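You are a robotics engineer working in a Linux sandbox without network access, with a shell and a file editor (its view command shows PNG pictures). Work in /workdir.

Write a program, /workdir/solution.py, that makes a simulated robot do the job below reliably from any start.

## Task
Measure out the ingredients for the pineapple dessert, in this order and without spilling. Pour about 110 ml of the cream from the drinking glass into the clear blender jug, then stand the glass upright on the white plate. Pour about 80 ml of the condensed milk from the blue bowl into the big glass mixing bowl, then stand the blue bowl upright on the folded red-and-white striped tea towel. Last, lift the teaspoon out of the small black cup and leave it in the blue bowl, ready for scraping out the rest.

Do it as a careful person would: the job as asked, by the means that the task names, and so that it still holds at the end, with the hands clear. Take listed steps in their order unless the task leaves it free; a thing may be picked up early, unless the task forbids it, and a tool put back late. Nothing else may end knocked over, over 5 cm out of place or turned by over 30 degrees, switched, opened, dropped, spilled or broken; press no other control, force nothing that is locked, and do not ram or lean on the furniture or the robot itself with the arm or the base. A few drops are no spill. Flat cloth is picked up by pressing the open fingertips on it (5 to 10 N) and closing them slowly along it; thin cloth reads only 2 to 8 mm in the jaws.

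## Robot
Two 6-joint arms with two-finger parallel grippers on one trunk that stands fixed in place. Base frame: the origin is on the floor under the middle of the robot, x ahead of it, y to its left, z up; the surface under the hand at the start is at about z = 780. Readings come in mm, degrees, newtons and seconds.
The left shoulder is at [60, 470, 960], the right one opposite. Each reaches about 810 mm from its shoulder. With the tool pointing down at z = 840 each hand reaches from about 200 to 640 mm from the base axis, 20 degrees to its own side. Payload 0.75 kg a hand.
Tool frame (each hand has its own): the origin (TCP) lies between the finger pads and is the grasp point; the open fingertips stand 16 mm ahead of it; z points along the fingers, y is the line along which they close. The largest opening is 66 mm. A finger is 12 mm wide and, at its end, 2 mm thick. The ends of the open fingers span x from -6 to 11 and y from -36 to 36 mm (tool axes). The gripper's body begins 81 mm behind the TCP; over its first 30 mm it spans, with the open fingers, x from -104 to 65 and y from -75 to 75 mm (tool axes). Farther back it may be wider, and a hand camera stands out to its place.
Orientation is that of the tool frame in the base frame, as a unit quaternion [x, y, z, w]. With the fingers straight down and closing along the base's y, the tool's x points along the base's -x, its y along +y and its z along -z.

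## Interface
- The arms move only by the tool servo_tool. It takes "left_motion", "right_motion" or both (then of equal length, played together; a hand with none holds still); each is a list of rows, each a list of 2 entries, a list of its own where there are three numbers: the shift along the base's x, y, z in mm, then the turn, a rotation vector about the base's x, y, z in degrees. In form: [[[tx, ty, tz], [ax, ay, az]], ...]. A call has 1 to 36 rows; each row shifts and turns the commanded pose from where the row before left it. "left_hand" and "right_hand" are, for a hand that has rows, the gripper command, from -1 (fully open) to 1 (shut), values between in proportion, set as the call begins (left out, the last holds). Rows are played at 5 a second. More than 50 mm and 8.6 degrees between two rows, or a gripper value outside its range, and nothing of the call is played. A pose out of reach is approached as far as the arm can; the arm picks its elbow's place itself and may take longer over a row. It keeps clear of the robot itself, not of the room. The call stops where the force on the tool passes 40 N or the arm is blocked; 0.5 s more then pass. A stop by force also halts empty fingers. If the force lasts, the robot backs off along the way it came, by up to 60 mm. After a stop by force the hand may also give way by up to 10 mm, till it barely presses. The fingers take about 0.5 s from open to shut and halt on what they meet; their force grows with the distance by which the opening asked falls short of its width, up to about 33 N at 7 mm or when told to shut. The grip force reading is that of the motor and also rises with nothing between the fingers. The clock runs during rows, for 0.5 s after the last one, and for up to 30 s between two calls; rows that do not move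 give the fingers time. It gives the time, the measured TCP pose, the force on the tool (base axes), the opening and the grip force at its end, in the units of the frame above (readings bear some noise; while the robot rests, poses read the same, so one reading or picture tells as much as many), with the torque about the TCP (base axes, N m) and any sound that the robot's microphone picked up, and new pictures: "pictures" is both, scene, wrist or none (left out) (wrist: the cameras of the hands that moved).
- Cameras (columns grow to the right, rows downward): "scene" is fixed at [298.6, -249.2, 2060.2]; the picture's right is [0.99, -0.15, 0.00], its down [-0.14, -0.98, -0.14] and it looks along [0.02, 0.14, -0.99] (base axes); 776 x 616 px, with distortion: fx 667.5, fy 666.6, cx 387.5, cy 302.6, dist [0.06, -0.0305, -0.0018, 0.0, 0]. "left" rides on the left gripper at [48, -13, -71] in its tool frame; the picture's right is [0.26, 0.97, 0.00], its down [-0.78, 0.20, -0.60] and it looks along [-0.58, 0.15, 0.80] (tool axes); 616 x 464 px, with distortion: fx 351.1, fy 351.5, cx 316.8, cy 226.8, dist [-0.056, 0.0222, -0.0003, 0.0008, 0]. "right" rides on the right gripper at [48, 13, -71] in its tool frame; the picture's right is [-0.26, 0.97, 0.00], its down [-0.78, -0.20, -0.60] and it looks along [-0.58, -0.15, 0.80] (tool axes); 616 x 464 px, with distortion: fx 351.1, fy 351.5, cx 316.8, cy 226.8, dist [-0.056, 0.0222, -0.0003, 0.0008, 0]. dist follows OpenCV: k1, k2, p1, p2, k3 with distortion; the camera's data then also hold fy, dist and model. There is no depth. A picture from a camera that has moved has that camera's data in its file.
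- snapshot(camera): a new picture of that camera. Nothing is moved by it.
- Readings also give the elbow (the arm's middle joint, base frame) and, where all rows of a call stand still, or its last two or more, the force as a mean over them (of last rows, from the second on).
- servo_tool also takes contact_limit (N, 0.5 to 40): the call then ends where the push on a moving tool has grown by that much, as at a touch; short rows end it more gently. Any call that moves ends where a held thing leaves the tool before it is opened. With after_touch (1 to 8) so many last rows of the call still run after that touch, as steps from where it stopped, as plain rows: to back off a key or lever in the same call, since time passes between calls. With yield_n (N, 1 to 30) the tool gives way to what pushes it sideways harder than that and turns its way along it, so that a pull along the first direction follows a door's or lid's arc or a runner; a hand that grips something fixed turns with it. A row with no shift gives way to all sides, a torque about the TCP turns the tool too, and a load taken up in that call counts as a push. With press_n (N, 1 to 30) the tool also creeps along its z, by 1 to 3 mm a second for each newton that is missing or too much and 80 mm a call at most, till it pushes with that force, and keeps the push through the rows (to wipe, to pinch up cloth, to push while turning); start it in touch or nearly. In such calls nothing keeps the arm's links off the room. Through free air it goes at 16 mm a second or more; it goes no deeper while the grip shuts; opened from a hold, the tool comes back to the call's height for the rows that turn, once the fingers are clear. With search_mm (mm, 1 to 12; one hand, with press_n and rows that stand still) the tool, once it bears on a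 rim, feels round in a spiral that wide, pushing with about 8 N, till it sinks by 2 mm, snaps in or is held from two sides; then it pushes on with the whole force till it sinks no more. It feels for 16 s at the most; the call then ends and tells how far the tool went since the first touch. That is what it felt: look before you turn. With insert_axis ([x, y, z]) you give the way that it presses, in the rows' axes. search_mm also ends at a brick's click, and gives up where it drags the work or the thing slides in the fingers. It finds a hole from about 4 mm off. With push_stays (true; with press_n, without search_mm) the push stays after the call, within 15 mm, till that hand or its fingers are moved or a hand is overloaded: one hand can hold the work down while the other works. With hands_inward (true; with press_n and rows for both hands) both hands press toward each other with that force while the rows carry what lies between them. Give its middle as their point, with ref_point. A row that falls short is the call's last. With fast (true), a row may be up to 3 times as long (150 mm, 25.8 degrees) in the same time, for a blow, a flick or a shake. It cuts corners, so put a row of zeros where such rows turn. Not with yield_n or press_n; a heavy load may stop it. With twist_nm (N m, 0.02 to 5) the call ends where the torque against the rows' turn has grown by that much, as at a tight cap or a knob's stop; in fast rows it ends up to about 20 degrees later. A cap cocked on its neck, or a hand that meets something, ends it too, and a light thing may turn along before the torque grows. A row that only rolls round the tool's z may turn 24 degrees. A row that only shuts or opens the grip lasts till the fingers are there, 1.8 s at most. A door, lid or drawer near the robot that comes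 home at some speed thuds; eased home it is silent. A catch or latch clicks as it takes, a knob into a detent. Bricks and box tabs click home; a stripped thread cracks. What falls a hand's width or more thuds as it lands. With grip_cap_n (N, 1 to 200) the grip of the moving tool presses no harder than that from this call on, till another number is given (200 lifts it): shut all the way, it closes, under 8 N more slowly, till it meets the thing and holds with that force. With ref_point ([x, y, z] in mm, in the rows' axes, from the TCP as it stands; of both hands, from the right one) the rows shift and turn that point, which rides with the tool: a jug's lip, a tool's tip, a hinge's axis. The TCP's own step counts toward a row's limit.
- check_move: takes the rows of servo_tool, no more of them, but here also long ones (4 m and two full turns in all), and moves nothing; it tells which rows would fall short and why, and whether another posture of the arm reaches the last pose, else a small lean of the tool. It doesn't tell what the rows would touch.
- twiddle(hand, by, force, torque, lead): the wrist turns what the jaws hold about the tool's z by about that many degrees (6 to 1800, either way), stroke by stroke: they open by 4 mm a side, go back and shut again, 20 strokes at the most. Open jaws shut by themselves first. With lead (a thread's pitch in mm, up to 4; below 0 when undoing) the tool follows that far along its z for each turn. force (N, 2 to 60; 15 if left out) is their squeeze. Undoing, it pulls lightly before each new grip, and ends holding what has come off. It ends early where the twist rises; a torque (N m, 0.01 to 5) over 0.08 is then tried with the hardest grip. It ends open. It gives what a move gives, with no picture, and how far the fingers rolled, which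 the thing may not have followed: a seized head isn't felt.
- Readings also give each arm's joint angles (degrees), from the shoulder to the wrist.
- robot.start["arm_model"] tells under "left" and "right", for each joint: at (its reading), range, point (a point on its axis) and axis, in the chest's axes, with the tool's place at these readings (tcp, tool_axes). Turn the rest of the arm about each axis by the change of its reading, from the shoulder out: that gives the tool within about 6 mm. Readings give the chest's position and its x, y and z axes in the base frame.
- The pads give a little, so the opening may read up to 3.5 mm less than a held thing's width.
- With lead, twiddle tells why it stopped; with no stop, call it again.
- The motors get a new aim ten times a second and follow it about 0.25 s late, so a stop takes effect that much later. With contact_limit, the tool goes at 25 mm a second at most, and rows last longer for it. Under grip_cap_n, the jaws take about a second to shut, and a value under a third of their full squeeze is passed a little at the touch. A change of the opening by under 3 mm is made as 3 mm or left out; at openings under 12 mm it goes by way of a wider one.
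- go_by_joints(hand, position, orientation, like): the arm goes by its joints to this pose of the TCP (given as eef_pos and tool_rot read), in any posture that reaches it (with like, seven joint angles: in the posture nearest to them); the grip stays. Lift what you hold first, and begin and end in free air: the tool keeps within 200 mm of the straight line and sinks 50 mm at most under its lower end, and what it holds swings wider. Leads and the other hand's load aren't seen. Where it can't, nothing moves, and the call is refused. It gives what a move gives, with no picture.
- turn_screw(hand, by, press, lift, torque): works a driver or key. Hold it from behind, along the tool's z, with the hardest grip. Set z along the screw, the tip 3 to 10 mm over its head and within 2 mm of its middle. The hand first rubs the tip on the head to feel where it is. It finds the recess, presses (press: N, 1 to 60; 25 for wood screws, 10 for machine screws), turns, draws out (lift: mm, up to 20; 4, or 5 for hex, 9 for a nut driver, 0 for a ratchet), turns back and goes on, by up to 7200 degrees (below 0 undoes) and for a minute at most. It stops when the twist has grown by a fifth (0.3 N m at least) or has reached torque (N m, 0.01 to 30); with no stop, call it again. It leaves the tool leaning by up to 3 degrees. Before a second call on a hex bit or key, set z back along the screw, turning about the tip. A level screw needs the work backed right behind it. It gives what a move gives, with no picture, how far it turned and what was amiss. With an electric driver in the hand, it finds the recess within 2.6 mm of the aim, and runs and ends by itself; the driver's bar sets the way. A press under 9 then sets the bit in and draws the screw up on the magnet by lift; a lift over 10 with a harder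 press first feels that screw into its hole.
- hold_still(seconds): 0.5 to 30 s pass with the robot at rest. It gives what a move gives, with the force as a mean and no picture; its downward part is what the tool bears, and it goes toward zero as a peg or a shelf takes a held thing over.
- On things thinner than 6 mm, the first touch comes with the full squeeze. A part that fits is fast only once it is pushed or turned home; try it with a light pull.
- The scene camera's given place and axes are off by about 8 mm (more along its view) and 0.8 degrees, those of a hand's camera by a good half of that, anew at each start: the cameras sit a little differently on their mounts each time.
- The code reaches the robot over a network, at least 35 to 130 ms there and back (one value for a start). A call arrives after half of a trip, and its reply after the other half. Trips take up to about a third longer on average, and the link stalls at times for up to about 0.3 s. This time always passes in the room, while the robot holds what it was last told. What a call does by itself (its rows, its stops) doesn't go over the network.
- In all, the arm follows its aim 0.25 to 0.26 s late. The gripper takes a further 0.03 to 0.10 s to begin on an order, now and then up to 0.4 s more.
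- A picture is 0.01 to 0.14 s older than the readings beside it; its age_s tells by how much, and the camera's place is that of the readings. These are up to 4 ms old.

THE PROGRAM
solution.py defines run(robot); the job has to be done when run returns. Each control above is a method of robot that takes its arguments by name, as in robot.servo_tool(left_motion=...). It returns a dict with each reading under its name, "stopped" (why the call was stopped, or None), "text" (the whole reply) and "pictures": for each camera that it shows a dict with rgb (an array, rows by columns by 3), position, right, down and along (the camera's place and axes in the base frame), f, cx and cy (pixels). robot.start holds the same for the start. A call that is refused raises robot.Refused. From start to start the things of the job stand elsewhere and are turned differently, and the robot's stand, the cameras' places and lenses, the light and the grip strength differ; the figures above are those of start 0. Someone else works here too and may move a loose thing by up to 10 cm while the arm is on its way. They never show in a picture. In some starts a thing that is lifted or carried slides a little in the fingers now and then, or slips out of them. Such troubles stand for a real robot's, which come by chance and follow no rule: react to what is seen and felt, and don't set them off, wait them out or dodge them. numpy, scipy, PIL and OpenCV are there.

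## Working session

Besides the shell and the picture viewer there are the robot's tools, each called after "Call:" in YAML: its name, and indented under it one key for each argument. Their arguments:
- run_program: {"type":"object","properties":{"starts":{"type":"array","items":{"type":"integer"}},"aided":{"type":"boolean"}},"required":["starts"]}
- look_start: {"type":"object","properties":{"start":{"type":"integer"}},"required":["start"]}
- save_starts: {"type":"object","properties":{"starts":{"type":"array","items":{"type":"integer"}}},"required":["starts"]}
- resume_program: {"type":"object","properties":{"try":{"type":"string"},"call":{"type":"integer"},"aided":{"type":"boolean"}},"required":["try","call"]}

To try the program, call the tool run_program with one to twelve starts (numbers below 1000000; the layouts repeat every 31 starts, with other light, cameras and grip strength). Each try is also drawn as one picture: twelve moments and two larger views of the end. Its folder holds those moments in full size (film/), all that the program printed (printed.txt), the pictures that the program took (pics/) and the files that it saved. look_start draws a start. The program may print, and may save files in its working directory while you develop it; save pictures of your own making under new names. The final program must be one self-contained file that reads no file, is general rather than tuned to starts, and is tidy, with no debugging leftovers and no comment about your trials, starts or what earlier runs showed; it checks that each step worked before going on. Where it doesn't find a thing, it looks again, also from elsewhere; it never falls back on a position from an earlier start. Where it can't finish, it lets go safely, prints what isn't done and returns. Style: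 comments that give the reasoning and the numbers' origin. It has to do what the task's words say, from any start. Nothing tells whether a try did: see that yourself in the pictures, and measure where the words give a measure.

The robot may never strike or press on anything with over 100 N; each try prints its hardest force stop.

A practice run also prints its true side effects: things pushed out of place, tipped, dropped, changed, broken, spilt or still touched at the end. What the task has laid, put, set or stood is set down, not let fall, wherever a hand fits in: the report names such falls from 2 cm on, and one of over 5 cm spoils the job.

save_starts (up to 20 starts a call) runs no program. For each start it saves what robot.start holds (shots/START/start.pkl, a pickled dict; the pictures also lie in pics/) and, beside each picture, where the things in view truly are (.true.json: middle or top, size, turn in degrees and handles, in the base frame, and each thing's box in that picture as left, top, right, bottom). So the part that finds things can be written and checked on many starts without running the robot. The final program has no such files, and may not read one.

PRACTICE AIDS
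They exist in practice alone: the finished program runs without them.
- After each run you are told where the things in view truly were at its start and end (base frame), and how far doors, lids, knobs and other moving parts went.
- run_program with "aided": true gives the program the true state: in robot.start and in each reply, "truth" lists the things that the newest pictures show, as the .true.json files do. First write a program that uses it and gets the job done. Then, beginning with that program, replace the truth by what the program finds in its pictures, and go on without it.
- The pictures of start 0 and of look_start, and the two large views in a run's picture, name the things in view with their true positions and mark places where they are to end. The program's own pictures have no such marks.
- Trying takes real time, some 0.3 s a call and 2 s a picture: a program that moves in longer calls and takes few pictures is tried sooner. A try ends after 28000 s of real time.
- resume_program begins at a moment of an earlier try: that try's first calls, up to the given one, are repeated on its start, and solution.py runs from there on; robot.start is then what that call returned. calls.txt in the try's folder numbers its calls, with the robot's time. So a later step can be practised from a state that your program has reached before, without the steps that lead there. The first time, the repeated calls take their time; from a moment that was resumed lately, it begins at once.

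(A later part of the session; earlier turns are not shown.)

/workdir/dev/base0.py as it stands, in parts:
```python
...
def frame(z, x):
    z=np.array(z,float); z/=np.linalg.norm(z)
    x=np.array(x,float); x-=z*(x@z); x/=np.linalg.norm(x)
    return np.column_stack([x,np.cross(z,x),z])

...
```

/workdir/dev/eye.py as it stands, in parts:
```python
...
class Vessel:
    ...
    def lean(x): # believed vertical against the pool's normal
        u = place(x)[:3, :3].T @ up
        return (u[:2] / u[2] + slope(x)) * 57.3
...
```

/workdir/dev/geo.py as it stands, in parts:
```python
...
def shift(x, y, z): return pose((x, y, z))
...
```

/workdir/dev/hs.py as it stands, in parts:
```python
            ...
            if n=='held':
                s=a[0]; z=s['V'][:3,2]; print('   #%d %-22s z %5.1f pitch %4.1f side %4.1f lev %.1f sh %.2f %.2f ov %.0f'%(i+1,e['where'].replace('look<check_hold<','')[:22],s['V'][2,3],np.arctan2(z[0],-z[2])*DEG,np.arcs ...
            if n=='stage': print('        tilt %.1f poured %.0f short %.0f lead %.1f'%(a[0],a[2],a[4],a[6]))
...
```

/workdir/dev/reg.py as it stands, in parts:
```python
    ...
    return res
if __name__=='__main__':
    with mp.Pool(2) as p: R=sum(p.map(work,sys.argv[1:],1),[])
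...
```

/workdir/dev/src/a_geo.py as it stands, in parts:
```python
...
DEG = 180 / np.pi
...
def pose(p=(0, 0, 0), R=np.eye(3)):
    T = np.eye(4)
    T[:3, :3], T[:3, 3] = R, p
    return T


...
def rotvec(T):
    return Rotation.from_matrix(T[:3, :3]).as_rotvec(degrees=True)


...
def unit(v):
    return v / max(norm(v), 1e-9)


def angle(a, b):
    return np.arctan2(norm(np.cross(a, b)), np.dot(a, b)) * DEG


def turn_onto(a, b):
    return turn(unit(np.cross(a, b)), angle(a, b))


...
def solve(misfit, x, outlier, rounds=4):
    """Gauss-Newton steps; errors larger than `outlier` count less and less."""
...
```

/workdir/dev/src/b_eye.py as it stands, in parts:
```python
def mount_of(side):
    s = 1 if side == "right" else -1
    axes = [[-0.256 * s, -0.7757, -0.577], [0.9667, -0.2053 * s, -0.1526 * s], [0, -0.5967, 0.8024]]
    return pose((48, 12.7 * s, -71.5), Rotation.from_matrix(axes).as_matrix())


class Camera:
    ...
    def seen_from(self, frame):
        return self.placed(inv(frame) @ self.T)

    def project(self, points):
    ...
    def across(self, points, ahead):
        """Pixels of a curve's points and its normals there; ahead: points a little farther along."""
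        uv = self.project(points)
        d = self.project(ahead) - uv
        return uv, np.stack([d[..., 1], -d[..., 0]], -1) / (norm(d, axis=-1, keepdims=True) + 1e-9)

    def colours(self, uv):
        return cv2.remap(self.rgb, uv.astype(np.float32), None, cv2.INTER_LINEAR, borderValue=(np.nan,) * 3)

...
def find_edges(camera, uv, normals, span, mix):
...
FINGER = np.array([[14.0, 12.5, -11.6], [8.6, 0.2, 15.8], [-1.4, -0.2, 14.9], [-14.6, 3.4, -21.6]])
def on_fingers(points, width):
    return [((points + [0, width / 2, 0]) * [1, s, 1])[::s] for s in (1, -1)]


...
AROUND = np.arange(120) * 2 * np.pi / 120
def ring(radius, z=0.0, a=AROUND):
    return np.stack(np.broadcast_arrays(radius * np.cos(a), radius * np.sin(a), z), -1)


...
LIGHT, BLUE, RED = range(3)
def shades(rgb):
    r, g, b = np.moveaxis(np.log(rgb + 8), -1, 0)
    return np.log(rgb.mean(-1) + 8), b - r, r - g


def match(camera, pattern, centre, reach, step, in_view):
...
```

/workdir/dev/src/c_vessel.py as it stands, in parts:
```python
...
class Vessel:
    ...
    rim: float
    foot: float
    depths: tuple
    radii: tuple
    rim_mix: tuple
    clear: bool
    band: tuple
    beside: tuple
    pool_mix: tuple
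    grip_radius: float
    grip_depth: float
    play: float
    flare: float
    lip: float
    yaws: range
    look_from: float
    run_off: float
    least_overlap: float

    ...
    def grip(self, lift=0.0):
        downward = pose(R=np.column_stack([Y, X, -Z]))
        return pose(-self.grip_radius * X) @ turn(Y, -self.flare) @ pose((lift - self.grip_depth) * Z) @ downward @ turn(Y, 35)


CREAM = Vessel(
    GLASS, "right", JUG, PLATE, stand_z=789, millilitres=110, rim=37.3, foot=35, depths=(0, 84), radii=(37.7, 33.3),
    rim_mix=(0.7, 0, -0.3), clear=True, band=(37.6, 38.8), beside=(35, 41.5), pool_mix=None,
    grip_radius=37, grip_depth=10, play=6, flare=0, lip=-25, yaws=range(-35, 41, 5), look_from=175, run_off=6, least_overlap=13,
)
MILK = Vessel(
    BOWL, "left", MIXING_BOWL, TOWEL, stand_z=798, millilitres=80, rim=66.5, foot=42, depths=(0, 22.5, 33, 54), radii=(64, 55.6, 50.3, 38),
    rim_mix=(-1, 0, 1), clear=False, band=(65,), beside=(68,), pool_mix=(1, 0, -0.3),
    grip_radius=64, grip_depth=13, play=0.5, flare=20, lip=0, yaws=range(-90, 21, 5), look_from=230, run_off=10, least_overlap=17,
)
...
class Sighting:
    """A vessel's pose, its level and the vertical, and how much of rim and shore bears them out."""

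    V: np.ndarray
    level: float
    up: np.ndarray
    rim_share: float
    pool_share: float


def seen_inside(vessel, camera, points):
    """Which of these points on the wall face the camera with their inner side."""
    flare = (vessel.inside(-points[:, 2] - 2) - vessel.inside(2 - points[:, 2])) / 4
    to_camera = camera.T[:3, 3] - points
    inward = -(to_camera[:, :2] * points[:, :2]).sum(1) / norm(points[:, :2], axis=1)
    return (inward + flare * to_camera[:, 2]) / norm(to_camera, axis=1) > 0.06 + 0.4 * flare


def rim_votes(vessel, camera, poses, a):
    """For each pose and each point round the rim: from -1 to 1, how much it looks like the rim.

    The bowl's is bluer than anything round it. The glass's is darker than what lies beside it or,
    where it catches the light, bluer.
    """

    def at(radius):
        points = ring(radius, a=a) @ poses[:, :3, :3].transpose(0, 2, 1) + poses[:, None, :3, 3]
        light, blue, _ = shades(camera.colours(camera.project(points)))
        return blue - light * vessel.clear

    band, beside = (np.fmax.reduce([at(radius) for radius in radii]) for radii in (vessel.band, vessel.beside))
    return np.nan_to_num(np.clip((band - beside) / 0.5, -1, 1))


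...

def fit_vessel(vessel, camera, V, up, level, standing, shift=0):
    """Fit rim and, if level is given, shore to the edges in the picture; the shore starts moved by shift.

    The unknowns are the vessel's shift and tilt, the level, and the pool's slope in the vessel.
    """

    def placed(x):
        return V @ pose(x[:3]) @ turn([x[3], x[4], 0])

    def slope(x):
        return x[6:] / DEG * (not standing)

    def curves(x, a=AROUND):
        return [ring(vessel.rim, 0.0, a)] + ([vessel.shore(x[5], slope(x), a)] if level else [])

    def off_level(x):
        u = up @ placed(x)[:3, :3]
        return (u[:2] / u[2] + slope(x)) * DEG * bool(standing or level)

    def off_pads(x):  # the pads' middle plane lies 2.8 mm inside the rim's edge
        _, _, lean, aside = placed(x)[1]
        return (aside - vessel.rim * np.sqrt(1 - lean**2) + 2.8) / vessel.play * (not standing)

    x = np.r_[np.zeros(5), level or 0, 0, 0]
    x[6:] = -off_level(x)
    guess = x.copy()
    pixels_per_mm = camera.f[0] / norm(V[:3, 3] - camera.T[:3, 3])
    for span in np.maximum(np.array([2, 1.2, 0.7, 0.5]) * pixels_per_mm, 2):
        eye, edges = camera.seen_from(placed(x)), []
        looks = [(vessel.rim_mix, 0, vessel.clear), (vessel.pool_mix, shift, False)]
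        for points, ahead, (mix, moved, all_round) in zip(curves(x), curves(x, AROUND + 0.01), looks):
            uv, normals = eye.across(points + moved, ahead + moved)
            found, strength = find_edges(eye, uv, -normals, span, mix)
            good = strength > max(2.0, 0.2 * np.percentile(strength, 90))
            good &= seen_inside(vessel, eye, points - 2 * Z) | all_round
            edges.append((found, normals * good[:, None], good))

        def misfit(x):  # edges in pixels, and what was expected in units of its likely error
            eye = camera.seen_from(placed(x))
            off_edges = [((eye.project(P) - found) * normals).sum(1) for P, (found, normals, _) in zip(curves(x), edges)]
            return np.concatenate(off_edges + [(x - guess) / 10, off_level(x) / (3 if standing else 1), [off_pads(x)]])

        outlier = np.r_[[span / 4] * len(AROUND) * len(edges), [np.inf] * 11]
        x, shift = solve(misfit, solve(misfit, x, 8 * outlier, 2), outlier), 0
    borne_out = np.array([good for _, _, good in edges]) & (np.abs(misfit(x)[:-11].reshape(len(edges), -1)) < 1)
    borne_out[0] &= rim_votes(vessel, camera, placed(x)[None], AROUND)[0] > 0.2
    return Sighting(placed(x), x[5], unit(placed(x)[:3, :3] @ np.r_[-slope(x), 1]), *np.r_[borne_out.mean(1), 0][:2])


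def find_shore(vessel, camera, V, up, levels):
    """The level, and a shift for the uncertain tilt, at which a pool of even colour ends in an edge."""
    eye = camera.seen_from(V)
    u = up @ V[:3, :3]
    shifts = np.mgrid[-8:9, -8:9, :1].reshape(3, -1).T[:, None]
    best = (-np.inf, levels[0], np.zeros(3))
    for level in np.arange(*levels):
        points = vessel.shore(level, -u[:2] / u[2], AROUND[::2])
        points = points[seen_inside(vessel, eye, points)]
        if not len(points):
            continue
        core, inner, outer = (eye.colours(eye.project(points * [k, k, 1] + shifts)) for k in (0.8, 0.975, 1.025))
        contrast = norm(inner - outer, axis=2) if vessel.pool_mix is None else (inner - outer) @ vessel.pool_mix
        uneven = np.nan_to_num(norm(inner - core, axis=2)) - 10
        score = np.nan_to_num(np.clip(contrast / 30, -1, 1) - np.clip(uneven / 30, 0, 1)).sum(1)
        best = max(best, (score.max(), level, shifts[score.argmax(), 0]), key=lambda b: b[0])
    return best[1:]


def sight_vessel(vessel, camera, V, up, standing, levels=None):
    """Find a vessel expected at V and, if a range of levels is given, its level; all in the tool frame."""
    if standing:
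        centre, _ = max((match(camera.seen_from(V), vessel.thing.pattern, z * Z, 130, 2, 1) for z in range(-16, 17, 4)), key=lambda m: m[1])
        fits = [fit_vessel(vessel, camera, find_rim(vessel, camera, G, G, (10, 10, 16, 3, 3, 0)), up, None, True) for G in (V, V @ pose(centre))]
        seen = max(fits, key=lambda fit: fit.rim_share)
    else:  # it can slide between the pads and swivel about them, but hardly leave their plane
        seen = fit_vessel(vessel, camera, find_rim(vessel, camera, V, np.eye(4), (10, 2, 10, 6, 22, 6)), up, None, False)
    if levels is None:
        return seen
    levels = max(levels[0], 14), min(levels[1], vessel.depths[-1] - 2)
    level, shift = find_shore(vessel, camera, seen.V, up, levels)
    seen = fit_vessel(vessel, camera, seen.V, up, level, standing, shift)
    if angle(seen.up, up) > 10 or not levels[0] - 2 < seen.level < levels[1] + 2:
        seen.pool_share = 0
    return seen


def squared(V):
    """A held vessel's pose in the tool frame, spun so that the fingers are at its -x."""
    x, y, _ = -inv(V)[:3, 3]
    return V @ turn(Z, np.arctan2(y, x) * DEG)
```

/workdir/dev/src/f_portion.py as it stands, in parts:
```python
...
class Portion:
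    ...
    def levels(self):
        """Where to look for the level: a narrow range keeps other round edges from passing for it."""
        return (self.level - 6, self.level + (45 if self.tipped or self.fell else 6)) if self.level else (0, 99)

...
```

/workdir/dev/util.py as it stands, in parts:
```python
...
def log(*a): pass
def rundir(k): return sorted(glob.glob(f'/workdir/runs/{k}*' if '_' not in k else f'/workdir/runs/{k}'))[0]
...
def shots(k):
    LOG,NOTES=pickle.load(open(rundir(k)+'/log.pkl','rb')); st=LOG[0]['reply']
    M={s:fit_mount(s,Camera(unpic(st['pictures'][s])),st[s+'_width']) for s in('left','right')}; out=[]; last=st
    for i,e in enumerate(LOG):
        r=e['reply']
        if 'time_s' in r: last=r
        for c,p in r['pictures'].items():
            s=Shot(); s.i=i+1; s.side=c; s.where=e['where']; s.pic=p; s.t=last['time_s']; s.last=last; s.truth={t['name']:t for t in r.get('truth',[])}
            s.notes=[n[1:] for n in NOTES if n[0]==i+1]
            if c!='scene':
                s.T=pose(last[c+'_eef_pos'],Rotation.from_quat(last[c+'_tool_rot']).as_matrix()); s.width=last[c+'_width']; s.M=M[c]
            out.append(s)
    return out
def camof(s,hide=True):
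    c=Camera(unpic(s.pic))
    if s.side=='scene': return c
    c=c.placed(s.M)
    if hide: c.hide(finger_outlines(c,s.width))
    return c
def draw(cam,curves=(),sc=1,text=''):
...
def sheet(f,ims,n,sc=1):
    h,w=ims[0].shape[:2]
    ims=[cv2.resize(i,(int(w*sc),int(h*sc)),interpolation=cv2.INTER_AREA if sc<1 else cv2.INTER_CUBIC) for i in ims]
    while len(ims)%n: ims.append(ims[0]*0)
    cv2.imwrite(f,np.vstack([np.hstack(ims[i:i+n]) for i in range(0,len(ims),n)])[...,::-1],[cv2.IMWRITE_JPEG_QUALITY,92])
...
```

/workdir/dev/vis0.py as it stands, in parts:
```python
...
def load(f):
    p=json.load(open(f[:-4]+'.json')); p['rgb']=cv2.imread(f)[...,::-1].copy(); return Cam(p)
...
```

```bash
cd /workdir/dev; python3 - <<'E'
p='src/c_vessel.py'; s=open(p).read()
a=s.index("def rim_votes"); b=s.index("def fit_vessel")
s=s[:a]+'''def shades_at(camera, poses, points):
    """Shades at these points of a vessel, for each of its trial poses."""
    return shades(camera.colours(camera.project(points @ poses[:, :3, :3].transpose(0, 2, 1) + poses[:, None, :3, 3])))


def rim_votes(vessel, camera, poses, a):
    """For each pose and each point round the rim: from -1 to 1, how much it looks like the rim.

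    The bowl's is bluer than anything round it. The glass's is darker than what lies beside it or,
    where it catches the light, bluer.
    """

    def at(radius):
        light, blue, _ = shades_at(camera, poses, ring(radius, a=a))
        return blue - light * vessel.clear

    band, beside = (np.fmax.reduce([at(radius) for radius in radii]) for radii in (vessel.band, vessel.beside))
    return np.clip((band - beside) / 0.5, -1, 1)


def search_vessel(vessel, camera, V, up, about, spread, levels=None):
    """The best of many trial poses round V, shifted and turned in the frame `about` by up to spread,
    and of levels in the given range. The best trials are tried again with less and less scatter."""

    def likeness(points, poses):  # 1 for the pool's hue, falling to 0 for that of what lies round it
        return np.maximum(1 - np.abs(shades_at(camera, poses, points)[BLUE] - hue) / vessel.hue_step, 0)

    if levels:
        hue = np.nanmedian(shades_at(camera, V[None], ring(np.linspace(3, 25, 6)[:, None], -levels[0]).reshape(-1, 3))[BLUE])
    random, a = np.random.default_rng(0), AROUND[::3]
    x = random.uniform(-1, 1, (8000, 7))
    for scatter in (0.25, 0.17, 0.11, 0.07, 0.04, 0.02, 0):
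        moves = np.tile(np.eye(4), (len(x), 1, 1))
        moves[:, :3, 3], moves[:, :3, :3] = x[:, :3] * spread[:3], Rotation.from_rotvec(x[:, 3:6] * spread[3:], degrees=True).as_matrix()
        poses = about @ moves @ inv(about) @ V
        votes = np.nan_to_num(rim_votes(vessel, camera, poses, a))
        level = np.interp(x[:, 6:], (-1, 1), levels or (0, 0))
        if levels:
            u = (up @ poses[:, :3, :3]).T[..., None]
            shore, margin = vessel.shore(level, -u[:2] / u[2], a), (0.02 + scatter / 2) * np.array([1, 1, 0])
            votes += np.nan_to_num(likeness(shore * (1 - margin), poses) - likeness(shore * (1 + margin), poses))
        order = np.argsort(0.02 * (x[:, :6] ** 2).sum(1) - votes.mean(1))
        x = np.repeat(x[order[:50]], 40, axis=0) + scatter * random.normal(size=(2000, 7)) * (np.arange(2000) % 40 > 0)[:, None]
    return poses[order[0]], level[order[0], 0]


'''+s[b:]
a=s.index("def find_shore"); b=s.index("def squared")
s=s[:a]+'''def sight_vessel(vessel, camera, V, up, standing, levels=None):
    """Find a vessel expected at V and, if a range of levels is given, its level; all in the tool frame."""

    def found(V, about, spread, levels=None):
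        return fit_vessel(vessel, camera, *search_vessel(vessel, camera, V, up, about, spread, levels), up, standing)

    if not standing:  # it can slide between the pads and swivel about them, but hardly leave their plane
        return found(V, np.eye(4), (10, 2, 12, 4, 22, 4), levels)
    centre, _ = max((match(camera.seen_from(V), vessel.thing.pattern, z * Z, 130, 2, 1) for z in range(-16, 17, 4)), key=lambda m: m[1])
    seen = max((found(G, G, (10, 10, 16, 3, 3, 0)) for G in (V, V @ pose(centre))), key=lambda fit: fit.rim_share)
    return found(seen.V, seen.V, (1, 1, 2, 6, 6, 0), levels) if levels else seen


'''+s[b:]
s=s.replace("def fit_vessel(vessel, camera, V, up, level, standing, shift=0):","def fit_vessel(vessel, camera, V, level, up, standing):")
s=s.replace("to the edges in the picture; the shore starts moved by shift.","to the edges in the picture.")
s=s.replace("x = np.r_[np.zeros(5), level or 0, 0, 0]","x = np.r_[np.zeros(5), level, 0, 0]")
a=s.index("    for span in np.maximum"); b=s.index("        def misfit")
s=s[:a]+'''    for span in np.maximum(np.array([1.5, 1, 0.7, 0.5]) * pixels_per_mm, 2):
        eye, edges = camera.seen_from(placed(x)), []
        for points, ahead, mix, all_round in zip(curves(x), curves(x, AROUND + 0.01), (vessel.rim_mix, vessel.pool_mix), (vessel.clear, False)):
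            uv, normals = eye.across(points, ahead)
            found, strength = find_edges(eye, uv, -normals, span, mix)
            in_view = np.isfinite(eye.colours(uv[None])[0, :, 0]) & (seen_inside(vessel, eye, points - 2 * Z) | all_round)
            good = in_view & (strength > max(2.0, 0.2 * np.percentile(strength, 90)))
            edges.append((found, normals * good[:, None], good, in_view))

'''+s[b:]
s=s.replace("for P, (found, normals, _) in zip","for P, (found, normals, _, _) in zip")
s=s.replace("        x, shift = solve(misfit, solve(misfit, x, 8 * outlier, 2), outlier), 0\n","        x = solve(misfit, solve(misfit, x, 4 * outlier, 2), outlier)\n")
a=s.index("    borne_out = np.array"); b=s.index("def sight_vessel")
s=s[:a]+'''    _, _, good, in_view = map(np.array, zip(*edges))
    good &= np.abs(misfit(x)[:-11].reshape(len(edges), -1)) < 1
    good[0] &= rim_votes(vessel, camera, placed(x)[None], AROUND)[0] > 0.2
    shares = good.sum(1) / np.maximum(in_view.sum(1), len(AROUND) / 4)
    return Sighting(placed(x), x[5], unit(placed(x)[:3, :3] @ np.r_[-slope(x), 1]), *np.r_[shares, 0][:2])


'''+s[b:]
s=s.replace("    pool_mix: tuple\n","    pool_mix: tuple\n    hue_step: float\n").replace("pool_mix=None,","pool_mix=None, hue_step=0.25,").replace("pool_mix=(1, 0, -0.3),","pool_mix=(1, 0, -0.3), hue_step=0.8,").replace("lip=-25","lip=-12")
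open(p,'w').write(s)
p='src/f_portion.py'; s=open(p).read()
s=s.replace("if self.level else (0, 99)","if self.level else (15, 50)").replace("(self.level - 6, self.level + (45 if self.tipped or self.fell else 6))","(self.level - 4, min(self.level + (45 if self.tipped or self.fell else 4), self.vessel.depths[-1] - 3))")
open(p,'w').write(s)
E
cat > reg2.py <<'E'
# held pictures: chain as in the program; the true level is the next standing reading or the last
from util import *
import util, multiprocessing as mp
def work(k):
    LOG,NOTES=pickle.load(open(rundir(k)+'/log.pkl','rb'))
    shut=[i+1 for i,e in enumerate(LOG) if 'shut_on' in e['where']]; tips=[i+1 for i,e in enumerate(LOG) if e['where'].startswith('wait<tip')]
    S=[(s,n[0],n[1][0]) for s in shots(k) for n in s.notes if n[0] in('standing','held') and isinstance(n[1][0],dict)]
    res=[]; lev={}; last=0; lean={'left':np.eye(4),'right':np.eye(4)}; read=0
    gauges=[(s.i,s.side,d['level']) for s,kind,d in S if kind=='standing' and d['level'] and d['pool_share']>.45 and norm(d['V'][:3,3]-s.M[:3,3])<(215 if s.side=='right' else 300)]
    for s,kind,d in S:
        v=CREAM if s.side=='right' else MILK
        if kind=='standing':
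            if d['level'] and d['pool_share']>.45:
                if angle(d['up'],s.T[2,:3])<9: lean[s.side]=turn_onto(d['up'],s.T[2,:3])
                lev[s.side]=d['level']; read=s.i
            continue
        if any(last<i<s.i for i in shut): inh=inv(v.grip())
        last=s.i; tipped=any(read<i<s.i for i in tips); L=lev[s.side]; up=(s.T@lean[s.side])[2,:3]; t0=time.time()
        r=sight_vessel(v,camof(s),inh,up,False,(L-4,min(L+(45 if tipped else 4),v.depths[-1]-3)))
        ok=r.rim_share>.4 and r.pool_share>.6
        if ok:
            inh=squared(r.V)
            if tipped: lev[s.side]=r.level; read=s.i
        near=[g for g in gauges if g[1]==s.side and not any(min(g[0],s.i)<i<max(g[0],s.i) for i in tips)]
        true=np.median([g[2] for g in near]) if near else np.nan
        res.append(dict(k=k,i=s.i,side=s.side,kind=kind,r=r.__dict__,true=true,ok=ok,where=s.where.replace('look<check_hold<','')[:8],dup=(r.up-up)*DEG,t=time.time()-t0))
    return res
if __name__=='__main__':
    with mp.Pool(2) as p: R=sum(p.map(work,sys.argv[1:],1),[])
    pickle.dump(R,open('reg.pkl','wb'))
    for e in R:
        r=e['r']; z=r['V'][:3,2]
        print(e['k'][1:].replace('_start','_'),e['i'],e['side'][0],e['where'][:4],'%.0f %.0f %.0f p %.0f s %.0f L %.1f e %.1f sh %.2f %.2f'%(*r['V'][:3,3],np.arctan2(z[0],-z[2])*DEG,np.arcsin(z[1])*DEG,r['level'],r['level']-e['true'],r['rim_share'],r['pool_share']),'' if e['ok'] else 'XX')
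    for side in('right','left'):
        E=[e for e in R if e['side']==side]; d=np.array([e['r']['level']-e['true'] for e in E if e['ok']])
        print('SUM',side,len(E),'rejected',sum(not e['ok'] for e in E),'level error mean %.2f sd %.2f max %.1f'%(np.nanmean(d),np.nanstd(d),np.nanmax(np.abs(d))),'time %.2f'%np.mean([e['t'] for e in E]))
E
export OMP_NUM_THREADS=1; time python3 reg2.py 018_start0 018_start1 018_start3 018_start7 018_start12 018_start16 017_start0 017_start3 > reg.txt; grep -E "^18_(0|12|16) .* r " reg.txt; grep SUM reg.txt
```

```text
18_0 27 r pick 1 33 5 p 17 s -1 L 40.7 e 3.3 sh 0.50 0.27 XX
18_0 35 r pour 4 34 -5 p 21 s 6 L 38.1 e 0.7 sh 0.27 0.83 XX
18_0 38 r pour -4 37 -6 p 10 s 6 L 40.6 e 3.2 sh 0.05 0.74 XX
18_0 51 r pour 5 33 -5 p 21 s 4 L 57.0 e 1.3 sh 0.43 0.66 
18_0 54 r pour 3 32 -1 p 21 s 4 L 47.4 e -8.3 sh 0.47 0.51 XX
18_0 57 r pour 4 32 -2 p 21 s 2 L 54.0 e -1.7 sh 0.60 0.79 
18_0 61 r set_ 3 32 -3 p 19 s 1 L 57.7 e 2.0 sh 0.73 0.43 XX
18_0 65 r set_ 3 32 -2 p 19 s 2 L 54.9 e -0.8 sh 0.80 0.73 
18_0 101 r pick 3 36 10 p 35 s 7 L 42.9 e -12.8 sh 0.17 0.85 XX
18_0 104 r pick 3 36 10 p 35 s 6 L 43.5 e -12.2 sh 0.22 0.88 XX
18_0 107 r pick 3 36 9 p 34 s 6 L 44.1 e -11.6 sh 0.21 0.95 XX
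18_0 110 r set_ 4 37 -1 p 28 s 6 L 53.2 e -2.5 sh 0.06 0.76 XX
18_0 113 r set_ 3 38 9 p 33 s 8 L 45.0 e -10.7 sh 0.20 0.91 XX
18_0 116 r set_ 3 37 10 p 33 s 6 L 43.9 e -11.8 sh 0.23 0.79 XX
18_0 158 r pick -0 40 -1 p 25 s 6 L 52.9 e -2.8 sh 0.09 0.48 XX
18_0 161 r pick 8 39 -4 p 32 s 6 L 54.7 e -1.0 sh 0.10 0.70 XX
18_0 164 r pick 5 31 -1 p 30 s -3 L 50.1 e -5.6 sh 0.39 0.70 XX
18_0 179 r pour -6 38 -5 p 17 s 1 L 59.5 e 3.8 sh 0.07 0.50 XX
18_0 191 r pour -5 38 -14 p 14 s 3 L 62.8 e nan sh 0.14 0.39 XX
18_0 205 r pour -6 36 -8 p 14 s 2 L 61.2 e nan sh 0.07 0.49 XX
18_0 208 r pour 15 36 -1 p 36 s 3 L 60.5 e nan sh 0.13 0.67 XX
18_0 221 r pour -5 31 -1 p 15 s -0 L 59.3 e -7.5 sh 0.21 0.41 XX
18_0 224 r pour 16 35 -6 p 30 s 3 L 70.1 e 3.3 sh 0.20 0.64 XX
18_0 227 r pour 14 35 1 p 32 s 4 L 64.4 e -2.4 sh 0.23 0.71 XX
18_0 231 r set_ 6 32 -7 p 21 s 1 L 67.7 e 0.9 sh 0.40 0.68 XX
18_0 236 r set_ 6 32 -8 p 21 s 1 L 68.0 e 1.2 sh 0.40 0.69 XX
18_0 239 r set_ 7 33 -8 p 21 s 2 L 68.6 e 1.8 sh 0.37 0.68 XX
18_0 284 r pick 3 32 -4 p 25 s -0 L 68.9 e 2.1 sh 0.83 0.66 
18_0 287 r pick 3 32 -4 p 25 s -0 L 69.1 e 2.3 sh 0.83 0.57 XX
18_0 290 r pick 3 32 -4 p 25 s 0 L 66.6 e -0.2 sh 0.87 0.56 XX
18_0 293 r set_ 3 32 -4 p 25 s -0 L 68.7 e 1.8 sh 0.87 0.57 XX
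18_0 297 r set_ 3 32 -4 p 25 s 0 L 66.1 e -0.7 sh 0.83 0.72 
18_0 300 r set_ 3 32 -4 p 25 s 0 L 65.8 e -1.1 sh 0.83 0.86 
18_0 342 r pick 3 32 -5 p 21 s 0 L 67.8 e 0.9 sh 0.80 0.35 XX
18_0 345 r pick 3 32 -5 p 23 s 0 L 67.5 e 0.7 sh 0.77 0.59 XX
18_0 348 r pick 7 32 -16 p 22 s 1 L 76.9 e 10.0 sh 0.27 0.62 XX
18_0 350 r set_ 4 32 -9 p 22 s 0 L 70.3 e 3.5 sh 0.57 0.59 XX
18_0 353 r set_ 3 32 -5 p 22 s 0 L 67.0 e 0.2 sh 0.77 0.59 XX
18_0 356 r set_ 3 32 -5 p 22 s 0 L 66.6 e -0.2 sh 0.77 0.69 
18_0 400 r pick 2 31 -5 p 25 s -0 L 70.3 e 3.4 sh 0.85 0.36 XX
18_0 403 r pick 3 31 -5 p 26 s -0 L 68.7 e 1.9 sh 0.88 0.55 XX
18_0 406 r pick 3 31 -5 p 26 s -0 L 68.3 e 1.5 sh 0.84 0.55 XX
18_0 408 r set_ 3 31 -5 p 26 s -0 L 68.5 e 1.7 sh 0.84 0.56 XX
18_0 411 r set_ -1 35 -8 p 23 s 2 L 68.4 e 1.5 sh 0.13 0.47 XX
18_0 414 r set_ -2 34 -7 p 22 s 2 L 66.9 e 0.1 sh 0.11 0.48 XX
18_0 458 r pick 3 37 9 p 32 s 4 L 56.0 e -10.8 sh 0.18 0.67 XX
18_0 461 r pick -4 39 -4 p 21 s 4 L 66.1 e -0.7 sh 0.12 0.77 XX
18_0 464 r pick 2 37 15 p 36 s 5 L 50.3 e -16.6 sh 0.20 0.82 XX
18_0 466 r set_ 5 38 -3 p 28 s 5 L 65.4 e -1.4 sh 0.09 0.79 XX
18_0 469 r set_ -3 40 -1 p 22 s 5 L 64.0 e -2.8 sh 0.03 0.98 XX
18_0 472 r set_ 3 37 13 p 33 s 4 L 52.4 e -14.4 sh 0.23 0.87 XX
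18_0 525 r pick 5 30 -5 p 28 s -4 L 65.9 e -0.9 sh 0.67 0.66 
18_0 528 r pick 5 30 -5 p 28 s -4 L 66.1 e -0.7 sh 0.87 0.69 
18_0 531 r pick 5 31 -5 p 28 s -3 L 63.2 e -3.6 sh 0.87 0.53 XX
18_12 39 r pick 3 36 -6 p 30 s 3 L 29.6 e -0.5 sh 0.88 0.86 
18_12 52 r pour 3 36 -6 p 31 s 3 L 29.5 e -0.6 sh 0.85 0.87 
18_12 64 r pour 4 36 -5 p 27 s 3 L 46.0 e nan sh 0.68 0.78 
18_12 67 r pour 4 37 -5 p 26 s 3 L 45.7 e nan sh 0.47 0.95 
18_12 83 r pour 4 37 -4 p 22 s 3 L 50.1 e nan sh 0.60 0.71 
18_12 87 r pour 4 37 -4 p 22 s 3 L 50.0 e nan sh 0.60 0.73 
18_12 99 r pour 6 36 -5 p 21 s -0 L 60.5 e -0.9 sh 0.53 0.67 
18_12 103 r pour 6 36 -5 p 21 s -0 L 60.1 e -1.2 sh 0.53 0.63 
18_12 112 r set_ 6 36 -5 p 20 s 0 L 60.2 e -1.2 sh 0.60 0.96 
18_16 34 r pick 4 36 -8 p 27 s 3 L 33.1 e -0.2 sh 0.88 0.94 
18_16 49 r pour 4 37 -6 p 23 s 2 L 30.4 e -2.9 sh 0.73 0.51 XX
18_16 52 r pour 4 37 -6 p 23 s 3 L 32.4 e -0.9 sh 0.74 0.66 
18_16 55 r pour 4 37 -6 p 24 s 4 L 30.3 e -3.0 sh 0.71 0.59 XX
18_16 67 r pour 4 37 -6 p 20 s 2 L 44.5 e -2.6 sh 0.73 0.57 XX
18_16 70 r pour 4 37 -5 p 20 s 2 L 44.3 e -2.9 sh 0.70 0.64 
18_16 73 r pour 4 36 -4 p 21 s 3 L 40.5 e -6.7 sh 0.73 0.65 
18_16 84 r set_ 5 36 -3 p 17 s 2 L 45.6 e -1.6 sh 0.67 0.51 XX
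18_16 90 r set_ 5 36 -3 p 18 s 3 L 44.2 e -3.0 sh 0.67 0.53 XX
18_16 96 r set_ 5 36 -3 p 18 s 3 L 43.7 e -3.4 sh 0.60 0.64 
SUM right 114 rejected 62 level error mean -1.43 sd 5.06 max 33.4 time 0.45
SUM left 44 rejected 4 level error mean 0.27 sd 0.25 max 0.6 time 0.34
real	0m35.934s
user	1m7.428s
sys	0m2.880s
```

```bash
cd /workdir/dev; sed -i 's/(10, 2, 12, 4, 22, 4), levels)/(8, 4, 12, 5, 20, 5), levels)/; s/grip_radius=37,/grip_radius=35.5,/' src/c_vessel.py
python3 - <<'E'
p='/workdir/dev/src/c_vessel.py'; s=open(p).read()
s=s.replace("votes += np.nan_to_num(likeness(shore * (1 - margin), poses) - likeness(shore * (1 + margin), poses))","votes += np.nan_to_num(likeness(shore * (1 - margin), poses) - likeness(shore * (1 + margin), poses)) * PW")
s=s.replace("x = random.uniform(-1, 1, (8000, 7))","x = random.uniform(-1, 1, (N0, 7))")
s+="import os\nPW=float(os.environ.get('PW',.5)); N0=int(os.environ.get('N0',8000))\n"
open(p,'w').write(s)
E
export OMP_NUM_THREADS=1; for c in "0.5 8000" "0.25 8000" "0.25 30000"; do set -- $c; PW=$1 N0=$2 python3 reg2.py 018_start0 018_start1 018_start3 018_start7 018_start12 018_start16 017_start0 017_start3 > reg.txt; echo $c; grep SUM reg.txt; awk '$3=="r" && $17<0.4' reg.txt | wc -l; done; grep -E " r " reg.txt | grep -v "^18_1[26]"
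```

```text
0.5 8000
SUM right 114 rejected 33 level error mean -2.63 sd 7.13 max 36.0 time 0.46
SUM left 44 rejected 3 level error mean 0.27 sd 0.25 max 0.6 time 0.35
3
0.25 8000
SUM right 114 rejected 36 level error mean -3.65 sd 8.72 max 34.6 time 0.42
SUM left 44 rejected 4 level error mean 0.27 sd 0.24 max 0.6 time 0.32
7
0.25 30000
SUM right 114 rejected 36 level error mean -3.56 sd 8.35 max 34.0 time 0.97
SUM left 44 rejected 3 level error mean 0.27 sd 0.25 max 0.7 time 0.72
5
18_0 27 r pick 3 32 -2 p 19 s 4 L 34.4 e -3.0 sh 0.77 0.61 
18_0 35 r pour 3 32 -2 p 21 s 4 L 34.4 e -3.0 sh 0.57 0.80 
18_0 38 r pour 3 32 -2 p 21 s 3 L 34.9 e -2.5 sh 0.57 0.84 
18_0 51 r pour 4 32 -2 p 21 s 2 L 54.4 e -1.3 sh 0.63 0.69 
18_0 54 r pour 4 32 -2 p 22 s 3 L 52.5 e -3.2 sh 0.67 0.90 
18_0 57 r pour 2 31 1 p 20 s 1 L 51.4 e -4.3 sh 0.41 0.79 
18_0 61 r set_ 3 32 -2 p 20 s 2 L 55.5 e -0.2 sh 0.80 0.61 
18_0 65 r set_ 3 32 -2 p 19 s 2 L 55.0 e -0.7 sh 0.80 0.73 
18_0 101 r pick 3 31 -6 p 26 s 0 L 54.5 e -1.2 sh 0.77 0.66 
18_0 104 r pick 3 31 -6 p 26 s -0 L 54.8 e -0.9 sh 0.81 0.71 
18_0 107 r pick 3 31 -6 p 26 s -0 L 55.1 e -0.6 sh 0.83 0.83 
18_0 110 r set_ 3 31 -6 p 26 s -0 L 54.9 e -0.8 sh 0.70 0.72 
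18_0 113 r set_ 3 31 -6 p 25 s -0 L 55.2 e -0.5 sh 0.77 0.80 
18_0 116 r set_ 3 31 -5 p 25 s -0 L 55.3 e -0.4 sh 0.90 0.69 
18_0 158 r pick 5 29 -8 p 27 s -3 L 55.7 e -0.0 sh 0.90 0.51 XX
18_0 161 r pick 5 29 -8 p 27 s -4 L 57.4 e 1.7 sh 0.83 0.51 XX
18_0 164 r pick 5 29 -8 p 27 s -4 L 55.3 e -0.4 sh 0.83 0.69 
18_0 179 r pour 5 29 -8 p 26 s -4 L 56.4 e 0.7 sh 0.80 0.53 XX
18_0 191 r pour 5 29 -7 p 25 s -4 L 56.2 e nan sh 0.80 0.51 XX
18_0 205 r pour 5 30 -7 p 25 s -3 L 59.6 e nan sh 0.80 0.47 XX
18_0 208 r pour 5 30 -7 p 24 s -3 L 59.7 e nan sh 0.77 0.60 XX
18_0 221 r pour 5 30 -5 p 23 s -2 L 64.9 e -1.9 sh 0.50 0.48 XX
18_0 224 r pour 5 30 -5 p 22 s -1 L 65.1 e -1.8 sh 0.57 0.62 
18_0 227 r pour 5 31 -5 p 22 s -1 L 65.1 e -1.7 sh 0.67 0.59 XX
18_0 231 r set_ 5 31 -5 p 21 s -1 L 65.4 e -1.4 sh 0.53 0.65 
18_0 236 r set_ 5 31 -5 p 21 s -0 L 65.3 e -1.5 sh 0.47 0.71 
18_0 239 r set_ 6 32 -7 p 20 s 1 L 68.1 e 1.3 sh 0.40 0.68 XX
18_0 284 r pick 3 32 -4 p 25 s 0 L 69.6 e 2.8 sh 0.83 0.38 XX
18_0 287 r pick 3 32 -4 p 25 s -0 L 69.3 e 2.5 sh 0.87 0.57 XX
18_0 290 r pick 3 32 -4 p 25 s 0 L 66.8 e 0.0 sh 0.83 0.56 XX
18_0 293 r set_ 3 32 -4 p 25 s -0 L 68.3 e 1.5 sh 0.80 0.56 XX
18_0 297 r set_ 3 32 -4 p 25 s 0 L 66.1 e -0.7 sh 0.83 0.70 
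18_0 300 r set_ 3 32 -4 p 25 s 0 L 65.6 e -1.2 sh 0.83 0.83 
18_0 342 r pick 3 32 -5 p 21 s 0 L 68.2 e 1.4 sh 0.77 0.40 XX
18_0 345 r pick 3 32 -5 p 23 s 0 L 67.4 e 0.6 sh 0.80 0.56 XX
18_0 348 r pick 3 32 -5 p 23 s 0 L 66.9 e 0.1 sh 0.80 0.59 XX
18_0 350 r set_ 3 32 -5 p 23 s 0 L 67.0 e 0.2 sh 0.77 0.59 XX
18_0 353 r set_ 3 32 -5 p 22 s 0 L 66.8 e -0.0 sh 0.77 0.62 
18_0 356 r set_ 6 33 -8 p 23 s 1 L 69.3 e 2.5 sh 0.37 0.69 XX
18_0 400 r pick 2 31 -5 p 25 s -0 L 71.1 e 4.2 sh 0.85 0.36 XX
18_0 403 r pick 3 31 -5 p 26 s -0 L 68.7 e 1.9 sh 0.82 0.55 XX
18_0 406 r pick 3 31 -5 p 27 s -0 L 66.7 e -0.1 sh 0.87 0.53 XX
18_0 408 r set_ 3 31 -5 p 26 s -0 L 67.7 e 0.9 sh 0.90 0.54 XX
18_0 411 r set_ 1 31 -3 p 26 s -1 L 64.2 e -2.7 sh 0.35 0.52 XX
18_0 414 r set_ 3 31 -5 p 26 s -1 L 67.7 e 0.9 sh 0.83 0.52 XX
18_0 458 r pick 3 31 -6 p 26 s -1 L 67.6 e 0.7 sh 0.83 0.59 XX
18_0 461 r pick 3 31 -6 p 26 s -1 L 66.1 e -0.7 sh 0.87 0.63 
18_0 464 r pick 4 31 -6 p 26 s -1 L 65.9 e -0.9 sh 0.83 0.67 
18_0 466 r set_ 3 31 -6 p 26 s -1 L 65.9 e -0.9 sh 0.83 0.70 
18_0 469 r set_ 3 31 -6 p 26 s -1 L 65.9 e -0.9 sh 0.83 0.69 
18_0 472 r set_ 4 31 -6 p 26 s -1 L 65.8 e -1.0 sh 0.83 0.72 
18_0 525 r pick 5 30 -5 p 27 s -4 L 66.5 e -0.3 sh 0.87 0.64 
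18_0 528 r pick 5 31 -5 p 29 s -3 L 61.9 e -4.9 sh 0.87 0.53 XX
18_0 531 r pick 5 30 -5 p 28 s -3 L 65.5 e -1.3 sh 0.87 0.69 
18_1 28 r pick 4 36 -4 p 32 s 4 L 41.8 e -0.5 sh 0.89 0.87 
18_1 35 r pour 4 36 -4 p 31 s 4 L 42.7 e 0.3 sh 0.83 0.93 
18_1 50 r pour 4 36 -4 p 31 s 4 L 61.0 e nan sh 0.80 0.78 
18_1 65 r pour 4 36 -1 p 29 s 4 L 72.2 e -0.9 sh 0.79 0.70 
18_1 72 r set_ 4 37 0 p 27 s 4 L 69.2 e -3.9 sh 0.80 0.87 
18_3 25 r pick 3 36 4 p 39 s 3 L 35.6 e -2.7 sh 0.93 0.53 XX
18_3 28 r pick 3 36 4 p 39 s 3 L 38.8 e 0.5 sh 0.90 0.84 
18_3 35 r pour 2 36 4 p 38 s 4 L 39.0 e 0.7 sh 0.72 0.98 
18_3 48 r pour 1 37 8 p 39 s 5 L 51.6 e 1.3 sh 0.65 0.96 
18_3 53 r set_ 1 37 9 p 40 s 5 L 51.2 e 1.0 sh 0.87 0.87 
18_3 93 r pick 3 36 -7 p 32 s 2 L 40.7 e -9.5 sh 0.98 0.49 XX
18_3 100 r pour 4 36 -6 p 30 s 3 L 51.5 e 1.3 sh 0.85 0.90 
18_3 114 r pour 4 36 -6 p 30 s 2 L 66.1 e 0.9 sh 0.92 0.92 
18_3 121 r set_ 4 37 -5 p 26 s 3 L 62.9 e -2.3 sh 0.94 0.80 
18_7 44 r pick 4 35 -8 p 31 s 3 L 43.5 e 0.8 sh 0.92 0.77 
18_7 59 r pour 4 37 -2 p 19 s 4 L 42.8 e 0.2 sh 0.66 0.98 
18_7 74 r pour 4 37 -0 p 17 s 4 L 62.7 e nan sh 0.59 0.91 
18_7 92 r pour 4 37 0 p 17 s 4 L 74.0 e -1.4 sh 0.56 0.98 
18_7 96 r pour 4 37 0 p 17 s 4 L 73.9 e -1.4 sh 0.50 1.00 
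18_7 99 r pour 4 37 0 p 17 s 4 L 74.2 e -1.2 sh 0.56 0.94 
18_7 108 r set_ 4 37 1 p 11 s 3 L 73.7 e -1.7 sh 0.72 0.88 
17_0 35 r pick 9 31 -5 p 42 s -13 L 5.9 e -30.4 sh 0.83 0.71 
17_0 38 r pick 8 32 -5 p 38 s -10 L 2.3 e -34.0 sh 0.77 0.65 
17_0 41 r pick 9 32 -5 p 42 s -12 L 6.1 e -30.2 sh 0.80 0.71 
17_0 44 r set_ 9 32 -5 p 42 s -12 L 6.4 e -29.9 sh 0.73 0.73 
17_0 49 r set_ 9 31 -6 p 42 s -13 L 6.5 e -29.8 sh 0.77 0.67 
17_0 52 r set_ 9 31 -5 p 42 s -14 L 6.5 e -29.7 sh 0.73 0.64 
17_0 134 r pick 3 32 -3 p 17 s 1 L 37.4 e 1.1 sh 0.63 0.36 XX
17_0 137 r pick 2 32 -1 p 18 s 4 L 32.6 e -3.6 sh 0.77 0.63 
17_0 140 r pick 3 32 -2 p 19 s 3 L 34.5 e -1.7 sh 0.77 0.53 XX
17_0 142 r set_ 3 32 -2 p 18 s 2 L 35.7 e -0.6 sh 0.77 0.55 XX
17_0 146 r set_ 3 32 -2 p 18 s 2 L 35.5 e -0.7 sh 0.77 0.64 
17_0 149 r set_ 3 32 -2 p 18 s 2 L 35.8 e -0.4 sh 0.73 0.76 
17_0 231 r pick 3 32 -6 p 25 s 0 L 35.6 e -0.6 sh 0.87 0.79 
17_0 234 r pick 3 32 -6 p 24 s 0 L 35.7 e -0.5 sh 0.87 0.77 
17_0 241 r set_ 3 32 -6 p 24 s -0 L 35.8 e -0.5 sh 0.90 0.78 
17_3 26 r pick 5 34 -10 p 35 s -1 L 38.8 e 0.7 sh 0.94 0.72 
17_3 32 r pour 5 34 -10 p 34 s 0 L 38.8 e 0.7 sh 0.82 0.78 
17_3 44 r pour 6 34 -10 p 33 s -1 L 53.9 e nan sh 0.76 0.98 
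17_3 57 r pour 6 34 -9 p 29 s -2 L 69.0 e -0.1 sh 0.82 0.95 
17_3 63 r set_ 6 35 -7 p 27 s -1 L 67.3 e -1.8 sh 0.91 0.94 
```

```bash
cd /workdir/dev; cat > mt.py <<'E'
from util import *
ims=[]
for k,ids in (('018_start0',(1,164)),('018_start12',(1,39)),('017_start3',(1,26))):
    for s in shots(k):
        if s.side=='right' and s.i in ids:
            c=camof(s,False); print(k,s.i,s.width,s.M[:3,3]-mount_of('right')[:3,3],rotvec(inv(mount_of('right'))@s.M),c.f,c.centre,np.array(c.dist)*100)
            im=draw(c,[np.vstack([np.linspace(a,b,25) for a,b in zip(P,P[1:])]) for P in on_fingers(FINGER,s.width)],1.5)
            ims.append(im)
sheet('s.jpg',ims,2,.85)
E
python3 mt.py
```

```text
018_start0 1 66.0 [-2.2 -8.9  9.9] [ 0.4  1.1 -1.1] [351.1 351.5] [316.8 226.8] [-5.6  2.2 -0.   0.1  0. ]
018_start0 164 6.5 [-2.2 -8.9  9.9] [ 0.4  1.1 -1.1] [351.1 351.5] [316.8 226.8] [-5.6  2.2 -0.   0.1  0. ]
018_start12 1 66.0 [-3.9  0.7  3.1] [ 0.1 -0.5  0. ] [351.1 351.5] [316.8 226.8] [-5.6  2.2 -0.   0.1  0. ]
018_start12 39 6.5 [-3.9  0.7  3.1] [ 0.1 -0.5  0. ] [351.1 351.5] [316.8 226.8] [-5.6  2.2 -0.   0.1  0. ]
017_start3 1 66.0 [2.7 0.9 0.5] [0.  0.  0.2] [351.1 351.5] [316.8 226.8] [-5.6  2.2 -0.   0.1  0. ]
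017_start3 26 7.0 [2.7 0.9 0.5] [0.  0.  0.2] [351.1 351.5] [316.8 226.8] [-5.6  2.2 -0.   0.1  0. ]
```

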